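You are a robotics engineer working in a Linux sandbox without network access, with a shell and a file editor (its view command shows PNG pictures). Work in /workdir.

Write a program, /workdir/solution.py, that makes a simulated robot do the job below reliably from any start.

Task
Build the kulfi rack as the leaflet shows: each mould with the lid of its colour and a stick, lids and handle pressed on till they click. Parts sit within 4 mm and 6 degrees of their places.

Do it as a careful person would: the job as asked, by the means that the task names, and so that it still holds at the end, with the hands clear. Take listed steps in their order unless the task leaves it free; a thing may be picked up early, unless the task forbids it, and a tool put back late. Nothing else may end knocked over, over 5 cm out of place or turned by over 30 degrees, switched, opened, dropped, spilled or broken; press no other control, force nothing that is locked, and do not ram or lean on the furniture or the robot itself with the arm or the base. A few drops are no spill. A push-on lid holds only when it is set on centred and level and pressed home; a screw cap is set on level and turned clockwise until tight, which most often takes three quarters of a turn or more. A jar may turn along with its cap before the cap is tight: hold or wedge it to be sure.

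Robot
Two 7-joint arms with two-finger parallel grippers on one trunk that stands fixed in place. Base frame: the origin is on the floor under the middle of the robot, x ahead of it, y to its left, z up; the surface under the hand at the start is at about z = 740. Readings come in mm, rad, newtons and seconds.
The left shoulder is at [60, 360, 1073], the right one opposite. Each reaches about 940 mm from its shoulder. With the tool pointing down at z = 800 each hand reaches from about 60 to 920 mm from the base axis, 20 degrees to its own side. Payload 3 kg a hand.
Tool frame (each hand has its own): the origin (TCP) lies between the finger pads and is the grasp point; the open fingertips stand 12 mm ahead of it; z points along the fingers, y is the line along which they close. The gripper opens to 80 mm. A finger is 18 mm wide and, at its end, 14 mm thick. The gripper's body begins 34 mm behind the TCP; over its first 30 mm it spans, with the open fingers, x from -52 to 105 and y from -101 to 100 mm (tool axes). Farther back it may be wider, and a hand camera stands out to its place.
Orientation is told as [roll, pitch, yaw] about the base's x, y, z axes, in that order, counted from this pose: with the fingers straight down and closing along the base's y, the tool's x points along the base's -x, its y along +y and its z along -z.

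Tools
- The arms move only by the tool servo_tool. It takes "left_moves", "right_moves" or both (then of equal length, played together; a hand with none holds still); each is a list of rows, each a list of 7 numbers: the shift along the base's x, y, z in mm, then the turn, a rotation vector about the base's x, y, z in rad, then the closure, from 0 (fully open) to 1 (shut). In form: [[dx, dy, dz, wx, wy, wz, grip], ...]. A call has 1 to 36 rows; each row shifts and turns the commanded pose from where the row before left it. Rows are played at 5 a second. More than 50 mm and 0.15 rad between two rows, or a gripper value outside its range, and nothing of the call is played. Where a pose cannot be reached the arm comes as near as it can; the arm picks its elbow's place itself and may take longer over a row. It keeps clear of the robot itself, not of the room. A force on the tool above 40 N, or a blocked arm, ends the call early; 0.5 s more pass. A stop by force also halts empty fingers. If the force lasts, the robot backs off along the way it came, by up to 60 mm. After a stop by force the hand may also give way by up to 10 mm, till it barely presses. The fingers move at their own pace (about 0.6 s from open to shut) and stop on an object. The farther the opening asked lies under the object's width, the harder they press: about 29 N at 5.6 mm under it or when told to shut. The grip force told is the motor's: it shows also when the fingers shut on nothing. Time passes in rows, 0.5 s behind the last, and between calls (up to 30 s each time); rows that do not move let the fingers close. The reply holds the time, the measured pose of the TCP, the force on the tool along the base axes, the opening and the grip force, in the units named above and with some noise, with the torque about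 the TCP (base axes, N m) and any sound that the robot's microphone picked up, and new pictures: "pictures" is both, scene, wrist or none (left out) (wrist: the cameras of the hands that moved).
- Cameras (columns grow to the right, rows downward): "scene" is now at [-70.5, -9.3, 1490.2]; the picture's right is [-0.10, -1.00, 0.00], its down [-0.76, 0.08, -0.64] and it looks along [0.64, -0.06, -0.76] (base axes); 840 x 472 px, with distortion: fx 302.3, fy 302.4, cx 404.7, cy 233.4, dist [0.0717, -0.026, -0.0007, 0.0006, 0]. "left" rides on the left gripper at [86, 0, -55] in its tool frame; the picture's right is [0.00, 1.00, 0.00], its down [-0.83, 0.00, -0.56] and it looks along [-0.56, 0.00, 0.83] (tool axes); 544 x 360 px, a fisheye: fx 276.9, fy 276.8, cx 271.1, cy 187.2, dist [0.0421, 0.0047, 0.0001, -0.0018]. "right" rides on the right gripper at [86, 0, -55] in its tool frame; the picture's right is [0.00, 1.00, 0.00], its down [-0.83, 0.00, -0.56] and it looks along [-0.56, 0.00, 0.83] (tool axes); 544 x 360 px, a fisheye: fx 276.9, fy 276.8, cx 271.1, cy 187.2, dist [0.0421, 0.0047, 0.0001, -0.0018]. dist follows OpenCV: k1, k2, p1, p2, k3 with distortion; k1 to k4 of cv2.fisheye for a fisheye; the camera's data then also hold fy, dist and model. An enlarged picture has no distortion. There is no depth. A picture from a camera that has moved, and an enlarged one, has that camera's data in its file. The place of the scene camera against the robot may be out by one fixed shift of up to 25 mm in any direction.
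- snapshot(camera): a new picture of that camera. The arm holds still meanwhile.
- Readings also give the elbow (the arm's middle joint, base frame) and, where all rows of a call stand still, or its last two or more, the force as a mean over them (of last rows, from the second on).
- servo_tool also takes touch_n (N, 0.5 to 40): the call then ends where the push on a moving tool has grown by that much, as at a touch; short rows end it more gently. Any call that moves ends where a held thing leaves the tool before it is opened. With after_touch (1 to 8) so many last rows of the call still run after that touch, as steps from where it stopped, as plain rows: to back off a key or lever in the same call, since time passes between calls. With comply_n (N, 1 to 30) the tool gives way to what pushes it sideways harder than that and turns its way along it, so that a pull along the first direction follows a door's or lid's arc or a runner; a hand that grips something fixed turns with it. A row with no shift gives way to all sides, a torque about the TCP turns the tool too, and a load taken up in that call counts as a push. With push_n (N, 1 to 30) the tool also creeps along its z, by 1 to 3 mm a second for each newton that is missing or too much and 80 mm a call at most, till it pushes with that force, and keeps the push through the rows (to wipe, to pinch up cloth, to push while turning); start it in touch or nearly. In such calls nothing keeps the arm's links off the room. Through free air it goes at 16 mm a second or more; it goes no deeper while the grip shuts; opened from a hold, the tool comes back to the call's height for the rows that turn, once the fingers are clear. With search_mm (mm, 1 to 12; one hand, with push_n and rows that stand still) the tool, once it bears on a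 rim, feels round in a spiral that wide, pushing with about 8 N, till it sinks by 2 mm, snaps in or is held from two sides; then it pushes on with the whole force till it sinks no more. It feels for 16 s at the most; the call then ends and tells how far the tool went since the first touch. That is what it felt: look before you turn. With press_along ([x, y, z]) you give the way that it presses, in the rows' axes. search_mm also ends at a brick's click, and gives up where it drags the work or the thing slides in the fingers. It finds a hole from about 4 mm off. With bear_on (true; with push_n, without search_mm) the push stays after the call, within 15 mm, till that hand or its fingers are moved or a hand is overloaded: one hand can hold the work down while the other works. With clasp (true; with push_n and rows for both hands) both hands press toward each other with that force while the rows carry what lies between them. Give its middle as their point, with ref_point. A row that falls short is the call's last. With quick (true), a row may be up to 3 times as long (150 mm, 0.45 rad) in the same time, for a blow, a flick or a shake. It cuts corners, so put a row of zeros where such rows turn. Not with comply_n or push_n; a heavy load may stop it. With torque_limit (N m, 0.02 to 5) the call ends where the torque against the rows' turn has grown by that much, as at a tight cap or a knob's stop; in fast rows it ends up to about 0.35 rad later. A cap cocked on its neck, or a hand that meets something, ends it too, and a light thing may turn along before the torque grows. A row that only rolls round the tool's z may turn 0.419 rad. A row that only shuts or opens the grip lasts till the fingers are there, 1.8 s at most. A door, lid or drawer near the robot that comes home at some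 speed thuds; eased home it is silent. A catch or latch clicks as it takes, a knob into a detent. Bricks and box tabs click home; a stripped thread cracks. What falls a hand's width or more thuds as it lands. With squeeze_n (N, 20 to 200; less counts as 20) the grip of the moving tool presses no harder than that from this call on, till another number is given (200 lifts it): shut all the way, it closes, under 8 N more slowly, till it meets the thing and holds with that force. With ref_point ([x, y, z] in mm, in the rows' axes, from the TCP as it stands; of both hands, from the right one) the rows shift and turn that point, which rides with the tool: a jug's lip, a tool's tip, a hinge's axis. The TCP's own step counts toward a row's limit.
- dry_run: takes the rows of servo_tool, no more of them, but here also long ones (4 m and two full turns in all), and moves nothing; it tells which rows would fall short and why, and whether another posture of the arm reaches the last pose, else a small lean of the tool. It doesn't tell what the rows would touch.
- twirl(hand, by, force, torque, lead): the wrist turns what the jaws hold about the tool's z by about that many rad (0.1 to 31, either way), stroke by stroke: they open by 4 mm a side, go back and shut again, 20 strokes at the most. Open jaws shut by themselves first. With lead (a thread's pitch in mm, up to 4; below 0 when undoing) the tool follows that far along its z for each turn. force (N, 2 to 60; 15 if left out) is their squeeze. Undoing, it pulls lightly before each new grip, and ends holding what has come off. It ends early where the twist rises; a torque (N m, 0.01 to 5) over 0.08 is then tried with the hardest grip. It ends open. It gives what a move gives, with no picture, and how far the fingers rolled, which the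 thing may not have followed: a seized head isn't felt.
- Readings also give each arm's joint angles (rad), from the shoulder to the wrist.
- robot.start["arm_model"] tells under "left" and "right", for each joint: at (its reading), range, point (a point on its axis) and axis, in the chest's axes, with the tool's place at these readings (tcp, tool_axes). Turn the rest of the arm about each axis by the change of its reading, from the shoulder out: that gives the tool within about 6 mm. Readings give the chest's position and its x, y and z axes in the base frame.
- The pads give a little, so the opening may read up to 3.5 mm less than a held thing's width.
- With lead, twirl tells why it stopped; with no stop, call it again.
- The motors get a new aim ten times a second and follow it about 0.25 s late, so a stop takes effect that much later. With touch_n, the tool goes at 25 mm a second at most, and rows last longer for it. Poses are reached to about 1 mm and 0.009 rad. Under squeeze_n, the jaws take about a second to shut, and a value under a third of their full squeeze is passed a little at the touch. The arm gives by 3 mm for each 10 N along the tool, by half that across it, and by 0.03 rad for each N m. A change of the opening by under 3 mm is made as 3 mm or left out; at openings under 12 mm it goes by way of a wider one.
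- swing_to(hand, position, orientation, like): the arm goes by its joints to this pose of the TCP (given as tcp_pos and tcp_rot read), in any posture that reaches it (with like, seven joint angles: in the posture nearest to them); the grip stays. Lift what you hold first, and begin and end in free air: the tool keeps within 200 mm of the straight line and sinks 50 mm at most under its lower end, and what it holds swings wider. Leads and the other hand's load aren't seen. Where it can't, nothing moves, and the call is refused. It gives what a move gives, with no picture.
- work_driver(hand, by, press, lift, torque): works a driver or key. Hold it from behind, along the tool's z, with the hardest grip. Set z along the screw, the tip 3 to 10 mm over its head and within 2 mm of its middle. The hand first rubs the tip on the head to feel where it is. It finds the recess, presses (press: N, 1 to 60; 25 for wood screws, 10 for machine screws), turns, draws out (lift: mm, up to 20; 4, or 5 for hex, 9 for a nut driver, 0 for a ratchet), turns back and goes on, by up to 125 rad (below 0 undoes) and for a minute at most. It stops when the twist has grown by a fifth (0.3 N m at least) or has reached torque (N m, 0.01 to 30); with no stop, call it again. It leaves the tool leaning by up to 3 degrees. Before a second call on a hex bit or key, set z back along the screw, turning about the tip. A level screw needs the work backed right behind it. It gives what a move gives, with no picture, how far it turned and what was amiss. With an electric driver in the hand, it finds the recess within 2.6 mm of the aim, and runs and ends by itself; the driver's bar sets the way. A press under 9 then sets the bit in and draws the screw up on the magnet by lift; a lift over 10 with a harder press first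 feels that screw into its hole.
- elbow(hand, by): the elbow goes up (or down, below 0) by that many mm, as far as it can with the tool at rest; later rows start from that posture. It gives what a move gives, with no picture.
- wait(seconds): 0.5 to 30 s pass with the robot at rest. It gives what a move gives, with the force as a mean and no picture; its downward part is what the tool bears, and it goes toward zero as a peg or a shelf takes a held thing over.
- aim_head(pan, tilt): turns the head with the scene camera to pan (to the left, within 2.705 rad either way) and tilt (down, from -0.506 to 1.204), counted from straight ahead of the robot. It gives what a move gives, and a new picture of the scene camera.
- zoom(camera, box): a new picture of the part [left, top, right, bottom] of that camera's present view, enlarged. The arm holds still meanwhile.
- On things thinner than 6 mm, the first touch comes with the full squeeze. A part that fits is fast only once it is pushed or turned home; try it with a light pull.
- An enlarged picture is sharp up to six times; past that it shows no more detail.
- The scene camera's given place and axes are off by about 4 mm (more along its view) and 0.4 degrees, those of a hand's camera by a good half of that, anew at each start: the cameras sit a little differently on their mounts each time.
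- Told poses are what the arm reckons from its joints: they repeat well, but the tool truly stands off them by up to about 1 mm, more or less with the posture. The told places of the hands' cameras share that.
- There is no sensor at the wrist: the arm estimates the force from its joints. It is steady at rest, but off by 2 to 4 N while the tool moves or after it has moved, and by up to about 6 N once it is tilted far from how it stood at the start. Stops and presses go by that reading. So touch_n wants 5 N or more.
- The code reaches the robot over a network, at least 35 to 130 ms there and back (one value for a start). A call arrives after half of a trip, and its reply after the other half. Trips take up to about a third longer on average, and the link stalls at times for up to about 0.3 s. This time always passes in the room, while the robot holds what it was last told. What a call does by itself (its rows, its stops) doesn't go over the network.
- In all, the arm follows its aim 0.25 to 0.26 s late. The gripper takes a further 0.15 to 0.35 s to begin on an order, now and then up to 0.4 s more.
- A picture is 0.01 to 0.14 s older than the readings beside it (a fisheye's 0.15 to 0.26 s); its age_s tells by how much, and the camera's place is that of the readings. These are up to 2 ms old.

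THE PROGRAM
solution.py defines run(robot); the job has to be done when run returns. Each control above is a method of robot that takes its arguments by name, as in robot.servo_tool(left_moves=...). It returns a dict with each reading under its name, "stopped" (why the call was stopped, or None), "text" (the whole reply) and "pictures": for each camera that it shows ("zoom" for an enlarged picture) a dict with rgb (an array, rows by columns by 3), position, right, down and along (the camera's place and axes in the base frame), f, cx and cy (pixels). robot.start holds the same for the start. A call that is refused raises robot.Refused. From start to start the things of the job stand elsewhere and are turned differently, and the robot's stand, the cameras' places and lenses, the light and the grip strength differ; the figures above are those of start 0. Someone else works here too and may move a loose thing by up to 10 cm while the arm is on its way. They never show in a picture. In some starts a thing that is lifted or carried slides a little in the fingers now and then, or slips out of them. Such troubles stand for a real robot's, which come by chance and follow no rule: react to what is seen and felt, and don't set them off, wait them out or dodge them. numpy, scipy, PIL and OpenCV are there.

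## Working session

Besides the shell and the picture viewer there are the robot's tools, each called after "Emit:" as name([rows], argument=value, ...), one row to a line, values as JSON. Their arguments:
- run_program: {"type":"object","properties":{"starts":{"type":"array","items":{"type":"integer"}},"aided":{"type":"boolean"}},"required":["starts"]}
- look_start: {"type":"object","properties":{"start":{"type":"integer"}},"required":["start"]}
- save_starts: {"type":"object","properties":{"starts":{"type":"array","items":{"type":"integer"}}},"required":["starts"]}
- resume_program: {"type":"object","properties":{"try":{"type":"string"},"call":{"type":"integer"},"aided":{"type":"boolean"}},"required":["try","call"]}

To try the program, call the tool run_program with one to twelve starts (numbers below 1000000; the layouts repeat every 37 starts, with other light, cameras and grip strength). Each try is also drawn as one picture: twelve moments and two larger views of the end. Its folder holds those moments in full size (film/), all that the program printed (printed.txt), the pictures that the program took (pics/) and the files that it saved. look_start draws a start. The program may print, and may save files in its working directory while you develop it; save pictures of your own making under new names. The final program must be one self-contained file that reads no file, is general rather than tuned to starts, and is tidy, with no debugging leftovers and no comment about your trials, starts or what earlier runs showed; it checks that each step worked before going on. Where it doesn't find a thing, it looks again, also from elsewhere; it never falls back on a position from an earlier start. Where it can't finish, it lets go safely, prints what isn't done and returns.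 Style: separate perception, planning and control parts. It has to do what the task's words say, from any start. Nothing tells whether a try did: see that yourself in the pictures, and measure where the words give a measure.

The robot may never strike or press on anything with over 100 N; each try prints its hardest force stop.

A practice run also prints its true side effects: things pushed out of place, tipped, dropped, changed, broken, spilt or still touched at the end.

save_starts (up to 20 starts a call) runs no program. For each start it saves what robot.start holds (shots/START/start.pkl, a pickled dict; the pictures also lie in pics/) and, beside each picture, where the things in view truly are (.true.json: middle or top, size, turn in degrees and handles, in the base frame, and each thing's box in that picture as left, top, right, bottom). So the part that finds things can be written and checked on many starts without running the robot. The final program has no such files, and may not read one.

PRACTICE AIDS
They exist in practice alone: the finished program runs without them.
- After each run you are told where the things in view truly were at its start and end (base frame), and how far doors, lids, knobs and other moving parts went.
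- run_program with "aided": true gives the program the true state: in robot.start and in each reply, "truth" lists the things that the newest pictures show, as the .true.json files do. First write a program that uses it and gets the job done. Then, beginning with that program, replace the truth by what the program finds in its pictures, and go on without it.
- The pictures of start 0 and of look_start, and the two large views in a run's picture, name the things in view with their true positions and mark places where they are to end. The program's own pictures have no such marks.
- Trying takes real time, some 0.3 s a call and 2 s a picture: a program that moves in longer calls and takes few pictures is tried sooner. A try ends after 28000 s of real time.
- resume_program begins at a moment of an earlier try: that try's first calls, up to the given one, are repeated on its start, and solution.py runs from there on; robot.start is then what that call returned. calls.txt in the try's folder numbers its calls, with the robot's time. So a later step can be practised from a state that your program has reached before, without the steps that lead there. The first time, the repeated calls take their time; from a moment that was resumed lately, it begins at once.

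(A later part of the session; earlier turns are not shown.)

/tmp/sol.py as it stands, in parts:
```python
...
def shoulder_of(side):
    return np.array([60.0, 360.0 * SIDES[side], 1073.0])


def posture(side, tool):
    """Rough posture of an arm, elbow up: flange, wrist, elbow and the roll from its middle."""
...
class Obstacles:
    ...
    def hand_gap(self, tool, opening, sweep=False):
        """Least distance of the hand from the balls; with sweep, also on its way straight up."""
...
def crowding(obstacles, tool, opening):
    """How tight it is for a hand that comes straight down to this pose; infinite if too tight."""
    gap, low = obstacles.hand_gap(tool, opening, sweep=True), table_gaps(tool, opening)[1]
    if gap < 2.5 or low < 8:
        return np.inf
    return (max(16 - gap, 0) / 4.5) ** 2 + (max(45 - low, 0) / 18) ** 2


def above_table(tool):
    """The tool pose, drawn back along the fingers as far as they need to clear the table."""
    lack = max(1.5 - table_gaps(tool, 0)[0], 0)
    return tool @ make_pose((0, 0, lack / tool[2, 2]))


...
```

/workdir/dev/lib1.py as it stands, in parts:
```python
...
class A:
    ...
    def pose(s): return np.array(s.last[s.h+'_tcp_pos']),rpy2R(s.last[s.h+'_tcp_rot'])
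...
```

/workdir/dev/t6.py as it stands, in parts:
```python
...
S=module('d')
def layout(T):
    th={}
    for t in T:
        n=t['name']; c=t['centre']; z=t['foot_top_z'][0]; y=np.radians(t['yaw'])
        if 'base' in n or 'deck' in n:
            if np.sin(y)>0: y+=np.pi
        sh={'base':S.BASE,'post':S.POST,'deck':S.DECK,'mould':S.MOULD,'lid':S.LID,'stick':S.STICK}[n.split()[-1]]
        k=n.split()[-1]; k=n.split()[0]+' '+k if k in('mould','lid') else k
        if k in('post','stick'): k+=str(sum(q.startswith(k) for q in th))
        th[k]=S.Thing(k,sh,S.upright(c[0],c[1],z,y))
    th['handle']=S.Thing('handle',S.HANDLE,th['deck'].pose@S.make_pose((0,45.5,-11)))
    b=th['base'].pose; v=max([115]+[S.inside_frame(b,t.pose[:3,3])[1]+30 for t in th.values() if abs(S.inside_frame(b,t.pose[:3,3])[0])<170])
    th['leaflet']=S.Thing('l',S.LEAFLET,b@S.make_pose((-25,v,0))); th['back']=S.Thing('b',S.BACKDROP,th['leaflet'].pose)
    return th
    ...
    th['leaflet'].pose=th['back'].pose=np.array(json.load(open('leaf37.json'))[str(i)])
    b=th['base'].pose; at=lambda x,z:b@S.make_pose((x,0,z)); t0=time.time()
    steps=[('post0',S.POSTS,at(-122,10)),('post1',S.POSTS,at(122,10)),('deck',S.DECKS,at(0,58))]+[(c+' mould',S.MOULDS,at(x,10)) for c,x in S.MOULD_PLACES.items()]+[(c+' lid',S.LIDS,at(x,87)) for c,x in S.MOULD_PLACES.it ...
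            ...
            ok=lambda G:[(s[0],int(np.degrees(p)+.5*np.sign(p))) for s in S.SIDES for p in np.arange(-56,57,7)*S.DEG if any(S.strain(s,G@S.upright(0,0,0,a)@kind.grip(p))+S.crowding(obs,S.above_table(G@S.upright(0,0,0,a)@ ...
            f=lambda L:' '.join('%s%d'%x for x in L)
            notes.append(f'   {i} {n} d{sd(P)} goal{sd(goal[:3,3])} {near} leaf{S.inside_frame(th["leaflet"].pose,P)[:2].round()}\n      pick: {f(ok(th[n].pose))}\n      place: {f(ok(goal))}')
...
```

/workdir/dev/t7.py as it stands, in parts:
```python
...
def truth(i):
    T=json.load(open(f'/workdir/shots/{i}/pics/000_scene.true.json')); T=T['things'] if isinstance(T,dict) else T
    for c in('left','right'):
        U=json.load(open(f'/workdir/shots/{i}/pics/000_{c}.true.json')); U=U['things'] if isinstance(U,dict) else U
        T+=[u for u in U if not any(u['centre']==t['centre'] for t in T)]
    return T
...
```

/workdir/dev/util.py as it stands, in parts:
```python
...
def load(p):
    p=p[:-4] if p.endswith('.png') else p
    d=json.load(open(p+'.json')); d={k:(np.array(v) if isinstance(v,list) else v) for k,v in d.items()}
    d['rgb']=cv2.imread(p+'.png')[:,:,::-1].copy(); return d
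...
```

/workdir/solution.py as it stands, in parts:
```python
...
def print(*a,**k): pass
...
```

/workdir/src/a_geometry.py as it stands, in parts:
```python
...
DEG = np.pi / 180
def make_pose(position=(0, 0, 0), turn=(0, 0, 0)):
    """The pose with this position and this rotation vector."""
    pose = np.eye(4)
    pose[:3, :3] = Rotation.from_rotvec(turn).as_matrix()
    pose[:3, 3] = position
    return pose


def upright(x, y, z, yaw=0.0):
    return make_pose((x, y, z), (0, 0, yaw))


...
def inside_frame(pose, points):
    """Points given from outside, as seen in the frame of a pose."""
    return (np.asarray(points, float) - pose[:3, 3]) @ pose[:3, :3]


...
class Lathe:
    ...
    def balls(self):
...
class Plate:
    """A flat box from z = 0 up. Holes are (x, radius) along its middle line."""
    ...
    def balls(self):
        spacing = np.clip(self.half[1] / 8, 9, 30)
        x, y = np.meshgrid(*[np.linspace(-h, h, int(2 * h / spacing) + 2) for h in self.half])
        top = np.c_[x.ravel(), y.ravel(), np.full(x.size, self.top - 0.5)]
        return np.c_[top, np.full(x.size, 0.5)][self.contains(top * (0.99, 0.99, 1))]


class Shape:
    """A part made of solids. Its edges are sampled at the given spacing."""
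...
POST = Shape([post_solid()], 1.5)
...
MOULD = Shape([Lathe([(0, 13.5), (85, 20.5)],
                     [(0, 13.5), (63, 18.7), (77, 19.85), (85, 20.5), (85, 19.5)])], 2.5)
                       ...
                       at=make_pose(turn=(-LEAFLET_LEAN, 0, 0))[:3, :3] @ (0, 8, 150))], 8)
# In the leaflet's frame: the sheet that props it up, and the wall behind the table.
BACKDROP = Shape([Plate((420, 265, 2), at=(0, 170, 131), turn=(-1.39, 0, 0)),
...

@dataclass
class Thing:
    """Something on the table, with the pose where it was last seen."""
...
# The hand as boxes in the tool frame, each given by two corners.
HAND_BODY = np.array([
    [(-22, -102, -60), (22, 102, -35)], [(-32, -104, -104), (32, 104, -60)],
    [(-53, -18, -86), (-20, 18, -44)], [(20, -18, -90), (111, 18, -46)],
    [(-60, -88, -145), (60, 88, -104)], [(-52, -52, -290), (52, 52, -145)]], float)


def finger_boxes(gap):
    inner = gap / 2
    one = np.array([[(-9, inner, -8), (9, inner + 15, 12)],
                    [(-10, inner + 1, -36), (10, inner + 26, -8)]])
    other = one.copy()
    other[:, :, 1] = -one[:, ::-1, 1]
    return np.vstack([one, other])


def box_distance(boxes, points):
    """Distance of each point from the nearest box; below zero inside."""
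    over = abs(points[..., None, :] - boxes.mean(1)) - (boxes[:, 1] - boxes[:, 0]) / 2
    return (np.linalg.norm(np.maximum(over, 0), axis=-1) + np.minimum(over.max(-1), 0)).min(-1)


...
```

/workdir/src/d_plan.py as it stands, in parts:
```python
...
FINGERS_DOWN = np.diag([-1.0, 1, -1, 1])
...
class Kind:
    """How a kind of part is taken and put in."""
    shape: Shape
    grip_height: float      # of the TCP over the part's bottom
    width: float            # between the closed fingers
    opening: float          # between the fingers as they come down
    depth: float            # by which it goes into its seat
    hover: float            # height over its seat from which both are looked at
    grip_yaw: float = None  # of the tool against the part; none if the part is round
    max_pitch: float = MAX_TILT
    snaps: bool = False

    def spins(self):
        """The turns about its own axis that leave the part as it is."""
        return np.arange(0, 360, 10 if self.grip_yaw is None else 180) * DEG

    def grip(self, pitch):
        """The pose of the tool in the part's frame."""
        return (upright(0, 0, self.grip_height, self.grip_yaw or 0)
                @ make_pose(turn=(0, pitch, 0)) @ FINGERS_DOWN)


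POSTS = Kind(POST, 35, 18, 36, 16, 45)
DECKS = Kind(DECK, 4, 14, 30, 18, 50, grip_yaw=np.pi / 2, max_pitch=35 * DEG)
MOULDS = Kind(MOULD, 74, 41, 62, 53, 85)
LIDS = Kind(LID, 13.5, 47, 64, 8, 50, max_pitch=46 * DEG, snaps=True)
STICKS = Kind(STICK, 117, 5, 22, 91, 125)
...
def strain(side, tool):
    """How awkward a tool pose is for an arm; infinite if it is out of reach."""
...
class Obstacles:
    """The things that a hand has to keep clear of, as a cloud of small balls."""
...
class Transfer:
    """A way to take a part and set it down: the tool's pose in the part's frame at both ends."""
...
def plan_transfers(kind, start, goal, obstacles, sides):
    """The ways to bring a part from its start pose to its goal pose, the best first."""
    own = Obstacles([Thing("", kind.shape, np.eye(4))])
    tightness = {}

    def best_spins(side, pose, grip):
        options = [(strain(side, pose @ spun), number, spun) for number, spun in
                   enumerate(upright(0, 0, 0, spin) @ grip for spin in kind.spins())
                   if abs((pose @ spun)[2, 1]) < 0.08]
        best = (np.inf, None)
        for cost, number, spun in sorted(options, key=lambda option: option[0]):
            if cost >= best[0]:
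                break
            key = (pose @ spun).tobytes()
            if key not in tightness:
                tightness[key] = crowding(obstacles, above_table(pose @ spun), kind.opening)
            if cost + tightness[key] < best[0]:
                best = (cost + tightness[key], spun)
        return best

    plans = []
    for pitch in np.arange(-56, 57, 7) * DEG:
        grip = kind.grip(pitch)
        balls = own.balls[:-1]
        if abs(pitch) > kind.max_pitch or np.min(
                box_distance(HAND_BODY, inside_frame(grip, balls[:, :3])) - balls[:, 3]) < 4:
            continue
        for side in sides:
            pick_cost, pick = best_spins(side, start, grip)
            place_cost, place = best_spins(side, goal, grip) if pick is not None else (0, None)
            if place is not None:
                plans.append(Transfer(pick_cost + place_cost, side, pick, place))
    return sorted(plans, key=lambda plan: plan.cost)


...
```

View /tmp/m.png

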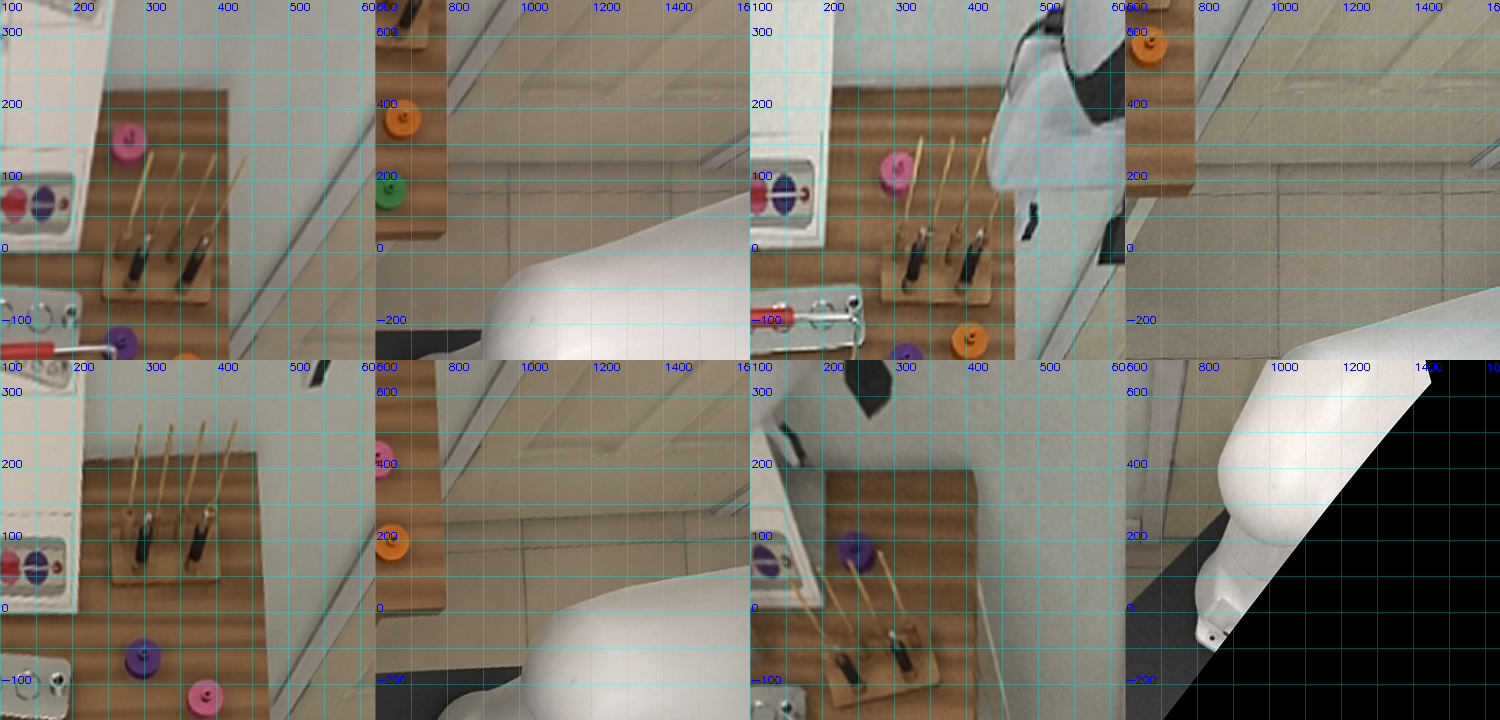

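Emit:
look_start(start=14)

```text
time_s: 0.0
left_tcp_pos: [561.1, 175.0, 992.5]
left_tcp_rot: [0.0, 0.0, 0.002]
left_wrist_force: [0.0, 0.0, 0.0]
left_wrist_torque: [0.0, 0.0, 0.0]
left_finger_gap: 80.2
left_finger_force: 0.1
left_joint angles: [0.237, 0.054, 0.117, 2.218, -0.009, 0.871, 0.361]
left_elbow: [154.2, 326.9, 1384.1]
right_tcp_pos: [469.8, -219.4, 1002.7]
right_tcp_rot: [0.0, 0.0, 0.0]
right_wrist_force: [0.0, 0.0, 0.0]
right_wrist_torque: [0.0, 0.0, 0.0]
right_finger_gap: 80.2
right_finger_force: 0.0
right_joint angles: [0.175, -0.255, 0.154, 2.538, 0.051, 0.857, 0.291]
right_elbow: [57.0, -347.9, 1398.9]
chest position: [-0.0, 0.0, 1072.9]
chest axes: [[1.0, 0.0, 0.0], [0.0, 1.0, 0.0], [0.0, 0.0, 1.0]]
head pan, tilt: [-0.113, 0.901]
pictures: runs/014_start14/pics/000_scene.png, runs/014_start14/pics/000_right.png, runs/014_start14/pics/000_left.png
```

View /workdir/runs/014_start14/pics/000_scene.png

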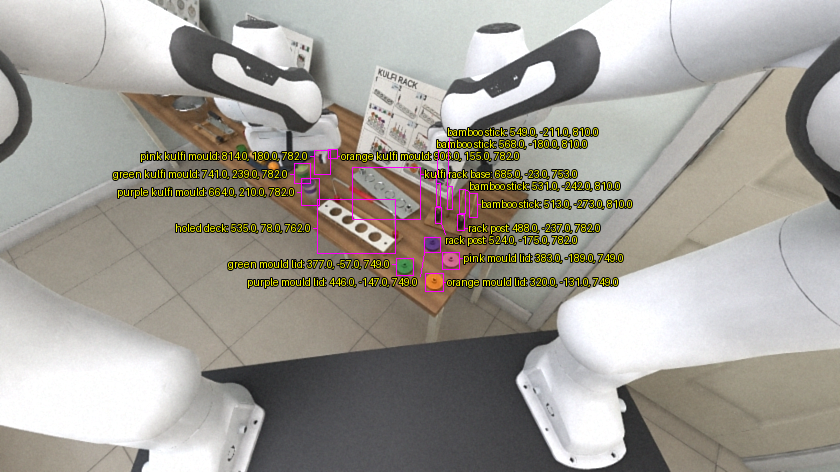

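```bash
cd /workdir && python3 - <<'E'
s=open('src/a_geometry.py').read()
a=s.index("# In the leaflet's frame"); b=s.index("@dataclass\nclass Thing")
s=s[:a]+'''LEAFLET_PROP = Shape([Plate((420, 265, 2), at=(0, 165, 131), turn=(-1.43, 0, 0))], 50)
WALL = Shape([Plate((1600, 560, 2), at=(0, 0, 280), turn=(np.pi / 2, 0, 0))], 50)


'''+s[b:]
open('src/a_geometry.py','w').write(s)
s=open('src/d_plan.py').read()
s=s.replace("POSTS = Kind(POST, 35,","POSTS = Kind(POST, 40,")
s=s.replace('''    def grip(self, pitch):
        """The pose of the tool in the part's frame."""
        return (upright(0, 0, self.grip_height, self.grip_yaw or 0)
                @ make_pose(turn=(0, pitch, 0)) @ FINGERS_DOWN)
''','''    def grips(self):
        """The tool poses in the part's frame that leave the hand's body clear of the part."""
        for pitch in np.arange(-56, 57, 7) * DEG:
            grip = (upright(0, 0, self.grip_height, self.grip_yaw or 0)
                    @ make_pose(turn=(0, pitch, 0)) @ FINGERS_DOWN
                    @ make_pose((0, 0, -self.shallow * abs(np.sin(pitch)))))
            gaps = box_distance(HAND_BODY, inside_frame(grip, self.shape.balls[:, :3]))
            if abs(pitch) <= self.max_pitch and np.min(gaps - self.shape.balls[:, 3]) > 3:
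                yield grip
''').replace("    snaps: bool = False\n","    shallow: float = 0.0    # by which slanting fingers may stop short of its axis\n    snaps: bool = False\n")
s=s.replace("MOULDS = Kind(MOULD, 74, 41, 62, 53, 85)","MOULDS = Kind(MOULD, 74, 41, 62, 53, 85, shallow=8)").replace("max_pitch=46 * DEG, snaps=True","shallow=3, snaps=True")
a=s.index("    plans = []\n"); b=s.index("    return sorted(plans")
s=s[:a]+'''    plans = []
    for grip, side in itertools.product(kind.grips(), sides):
        pick_cost, pick = best_spins(side, start, grip)
        place_cost, place = best_spins(side, goal, grip) if pick is not None else (0, None)
        if place is not None:
            plans.append(Transfer(pick_cost + place_cost, side, pick, place))
'''+s[b:]
s=s.replace("""    own = Obstacles([Thing("", kind.shape, np.eye(4))])\n""","")
s=s.replace('''[(strain(side, pose @ spun), number, spun) for number, spun in
                   enumerate(upright(0, 0, 0, spin) @ grip for spin in kind.spins())
                   if abs((pose @ spun)[2, 1]) < 0.08]''','''[upright(0, 0, 0, spin) @ grip for spin in kind.spins()]
        options = [(strain(side, pose @ spun), spun) for spun in options
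                   if abs((pose @ spun)[2, 1]) < 0.08]''').replace("for cost, number, spun in sorted","for cost, spun in sorted")
open('src/d_plan.py','w').write(s)
s=open('dev/t6.py').read()
s=s.replace("S.BACKDROP,th['leaflet'].pose)","S.LEAFLET_PROP,th['leaflet'].pose)")
s=s.replace("    b=th['base'].pose; at=","    th['wall']=S.Thing('w',S.WALL,th['leaflet'].pose@S.make_pose((0,245 if i in (13,33) else 215,0)))\n    b=th['base'].pose; at=")
open('dev/t6.py','w').write(s)
E
cd dev; rm -f /tmp/plans.txt; (python3 t6.py $(seq 0 18) > /tmp/a.txt 2>&1 &  python3 t6.py $(seq 19 36) > /tmp/b.txt 2>&1; wait); cat /tmp/a.txt /tmp/b.txt; awk '{o="";for(i=2;i<=NF-1;i++){split($i,a,":"); if(a[2]>15) o=o" ["i-1"]"$i} if(o!="") print $1,o}' /tmp/plans.txt | sort -n | tr '\n' ';'
```

```text
Traceback (most recent call last):
  File "/workdir/dev/t6.py", line 41, in <module>
    notes.append(f'   {i} {n} d{sd(P)} goal{sd(goal[:3,3])} {near} leaf{S.inside_frame(th["leaflet"].pose,P)[:2].round()}\n      pick: {f(ok(th[n].pose))}\n      place: {f(ok(goal))}')
                                                                                                                                          ~~^^^^^^^^^^^^
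  File "/workdir/dev/t6.py", line 39, in <lambda>
    ok=lambda G:[(s[0],int(np.degrees(p)+.5*np.sign(p))) for s in S.SIDES for p in np.arange(-56,57,7)*S.DEG if any(S.strain(s,G@S.upright(0,0,0,a)@kind.grip(p))+S.crowding(obs,S.above_table(G@S.upright(0,0,0,a)@kind.grip(p)),kind.opening)<1e9 for a in kind.spins())]
                                                                                                                ~~~^^^^^^^^^^^^^^^^^^^^^^^^^^^^^^^^^^^^^^^^^^^^^^^^^^^^^^^^^^^^^^^^^^^^^^^^^^^^^^^^^^^^^^^^^^^^^^^^^^^^^^^^^^^^^^^^^^^^^^^^^^^^^^^^^^^^^^^^^^^^^^^^^^^^^^^
  File "/workdir/dev/t6.py", line 39, in <genexpr>
    ok=lambda G:[(s[0],int(np.degrees(p)+.5*np.sign(p))) for s in S.SIDES for p in np.arange(-56,57,7)*S.DEG if any(S.strain(s,G@S.upright(0,0,0,a)@kind.grip(p))+S.crowding(obs,S.above_table(G@S.upright(0,0,0,a)@kind.grip(p)),kind.opening)<1e9 for a in kind.spins())]
                                                                                                                                                    ^^^^^^^^^
AttributeError: 'Kind' object has no attribute 'grip'. Did you mean: 'grips'?
Traceback (most recent call last):
  File "/workdir/dev/t6.py", line 41, in <module>
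    notes.append(f'   {i} {n} d{sd(P)} goal{sd(goal[:3,3])} {near} leaf{S.inside_frame(th["leaflet"].pose,P)[:2].round()}\n      pick: {f(ok(th[n].pose))}\n      place: {f(ok(goal))}')
                                                                                                                                          ~~^^^^^^^^^^^^
  File "/workdir/dev/t6.py", line 39, in <lambda>
    ok=lambda G:[(s[0],int(np.degrees(p)+.5*np.sign(p))) for s in S.SIDES for p in np.arange(-56,57,7)*S.DEG if any(S.strain(s,G@S.upright(0,0,0,a)@kind.grip(p))+S.crowding(obs,S.above_table(G@S.upright(0,0,0,a)@kind.grip(p)),kind.opening)<1e9 for a in kind.spins())]
                                                                                                                ~~~^^^^^^^^^^^^^^^^^^^^^^^^^^^^^^^^^^^^^^^^^^^^^^^^^^^^^^^^^^^^^^^^^^^^^^^^^^^^^^^^^^^^^^^^^^^^^^^^^^^^^^^^^^^^^^^^^^^^^^^^^^^^^^^^^^^^^^^^^^^^^^^^^^^^^^^
  File "/workdir/dev/t6.py", line 39, in <genexpr>
    ok=lambda G:[(s[0],int(np.degrees(p)+.5*np.sign(p))) for s in S.SIDES for p in np.arange(-56,57,7)*S.DEG if any(S.strain(s,G@S.upright(0,0,0,a)@kind.grip(p))+S.crowding(obs,S.above_table(G@S.upright(0,0,0,a)@kind.grip(p)),kind.opening)<1e9 for a in kind.spins())]
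                                                                                                                                                    ^^^^^^^^^
AttributeError: 'Kind' object has no attribute 'grip'. Did you mean: 'grips'?
21  [3]l-21:21;27  [2]r-28:16 [3]r-21:21;29  [3]r-21:24 [7]l+35:21;31  [3]r-21:21;32  [3]r-21:16 [4]l+42:16;
```

```bash
cd /workdir/dev; python3 - <<'E'
s=open('t6.py').read()
a=s.index("            ok=lambda G"); b=s.index("            f=lambda L")
s=s[:a]+"            ok=lambda G:[(s[0],round(np.degrees(np.arcsin(g[2,0])))) for s in S.SIDES for g in kind.grips() if any(S.strain(s,G@S.upright(0,0,0,a)@g)+S.crowding(obs,S.above_table(G@S.upright(0,0,0,a)@g),kind.opening)<1e9 for a in kind.spins())]\n"+s[b:]
open('t6.py','w').write(s)
E
rm -f /tmp/plans.txt; (python3 t6.py $(seq 0 18) > /tmp/a.txt 2>&1 &  python3 t6.py $(seq 19 36) > /tmp/b.txt 2>&1; wait); cat /tmp/a.txt /tmp/b.txt | cut -c1-200; awk '{o="";for(i=2;i<=NF-1;i++){split($i,a,":"); if(a[2]>15) o=o" ["i-1"]"$i} if(o!="") print $1,o}' /tmp/plans.txt | sort -n | tr '\n' ';'
```

```text
   1 post0 d[712, 515] goal[734, 828] [(43, 'stick0'), (44, 'stick1'), (67, 'stick2')] leaf[ 282. -102.]
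      pick: l-35 l-28 l-21 l42 l49 l56 r-28 r-21 r42 r49 r56
      place: l-14 l14 l21
   1 deck d[565, 731] goal[692, 708] [(45, 'handle'), (154, 'base'), (169, 'post0')] leaf[  23. -293.]
      pick: l-28 l-21 r-28 r-21
      place: l-7 l0 l7 l14 l21 l28 r-7 r0 r7 r14 r21 r28
   11 deck d[598, 765] goal[756, 777] [(45, 'handle'), (176, 'base'), (189, 'post0')] leaf[  69. -272.]
      pick: l-28 l-21 r-28 r-21
      place: l-7 l0 l7 l14 l21 l28 r-14 r-7 r0 r7 r14 r21 r28
   12 deck d[591, 651] goal[763, 692] [(45, 'handle'), (176, 'base'), (189, 'orange mould')] leaf[  46. -264.]
      pick: l-28 l-21 r-21
      place: l-7 l0 l7 l14 l21 l28 l35 r-14 r-7 r0 r7 r14 r21 r28 r35
   33 pink lid d[957, 831] goal[704, 706] [(116, 'stick0'), (122, 'stick1'), (137, 'stick2')] leaf[305.  93.]
      pick: 
      place: l-49 l-42 l-35 l-28 l-21 l-14 l-7 l0 l7 l14 l21 l28 l35 l42 l49 r-56 r-49 r-42 r-35 r-28 r-21 r-14 r-7 r0 r7 r14 r21 r28 r35 r42 r49 r56
4  [7]l-28:19;6  [5]l+42:17;9  [1]r+49:16 [2]r-28:16;11  [6]l+49:24;13  [3]r-21:19;14  [3]r-21:16;21  [3]l-21:21;27  [2]r-28:16 [3]r-21:21;29  [3]r-21:24 [7]l+35:21;31  [3]r-21:21;32  [3]r-21:16 [4]l+42:16;36  [1]r-21:26;
```

```bash
cd /workdir && python3 - <<'E'
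s=open('src/a_geometry.py').read()
a=s.index("HAND_BODY = "); b=s.index("def finger_boxes")
s=s[:a]+'''HAND_BODY = np.array([
    [(-22, -102, -104), (22, 102, -35)], [(-32, -50, -104), (32, 50, -60)],
    [(-53, -18, -86), (-20, 18, -44)], [(20, -18, -90), (111, 18, -46)],
    [(-30, -88, -145), (30, 88, -104)], [(-48, -48, -290), (48, 48, -104)]], float)


'''+s[b:]
open('src/a_geometry.py','w').write(s)
E
cd dev; cat > t9.py <<'E'
from t7 import *
i=33; th=layout(truth(i)); th['leaflet'].pose=th['back'].pose=np.array(json.load(open('leaf37.json'))[str(i)]); th['wall']=S.Thing('w',S.WALL,th['leaflet'].pose@S.make_pose((0,245,0)))
P=th.pop('pink lid').pose[:3,3]; print(P,[ (k,t.pose[:2,3]) for k,t in th.items() if 'stick' in k]); obs=S.Obstacles([t for k,t in th.items() if 'post' not in k]); res=[]
for pitch in range(-56,57,7):
  for yaw in range(0,360,5):
    T=S.above_table(S.upright(*P[:2],753.5,yaw*S.DEG)@S.make_pose(turn=(0,pitch*S.DEG,0))@S.FINGERS_DOWN@S.make_pose((0,0,-3*abs(np.sin(pitch*S.DEG)))))
    _,w,_,roll=S.posture('right',T); sp=np.linalg.norm(w-S.shoulder_of('right'))
    if sp<719: res.append((round(obs.hand_gap(T,64,True),1),pitch,yaw,round(sp),round(np.degrees(roll))))
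print(*sorted(res)[::-1][:25],sep='; ')
E
python3 t9.py | sed 's/np.float64//g'
```

```text
[ 866. -156.  740.] [('stick0', array([ 750., -155.])), ('stick1', array([ 749., -191.])), ('stick2', array([ 748., -226.])), ('stick3', array([ 746., -263.]))]
((15.6), 14, 225, 715, 170); ((13.8), -14, 45, 715, -10); ((10.5), 14, 230, 717, 176); ((10.5), -14, 50, 717, -4); ((9.5), 14, 220, 713, 165); ((7.8), 21, 215, 696, 163); ((7.4), 21, 220, 698, 170); ((4.8), 21, 250, 718, -159); ((4.8), 21, 210, 694, 157); ((4.8), -21, 70, 718, 21); ((4.5), 21, 235, 706, -173); ((4.5), -14, 40, 713, -15); ((4.5), -21, 55, 706, 7); ((4.3), 14, 215, 712, 159); ((4.3), -14, 35, 712, -21); ((3.1), 14, 210, 711, 154); ((3.1), -14, 30, 711, -26); ((1.7), 21, 205, 693, 150); ((1.7), -21, 40, 698, -10); ((1.1), 21, 245, 714, -163); ((1.1), -21, 65, 714, 17); ((0.9), 21, 225, 700, 176); ((0.9), -21, 45, 700, -4); ((0.8), 28, 250, 711, -152); ((0.8), -28, 70, 711, 28)
```

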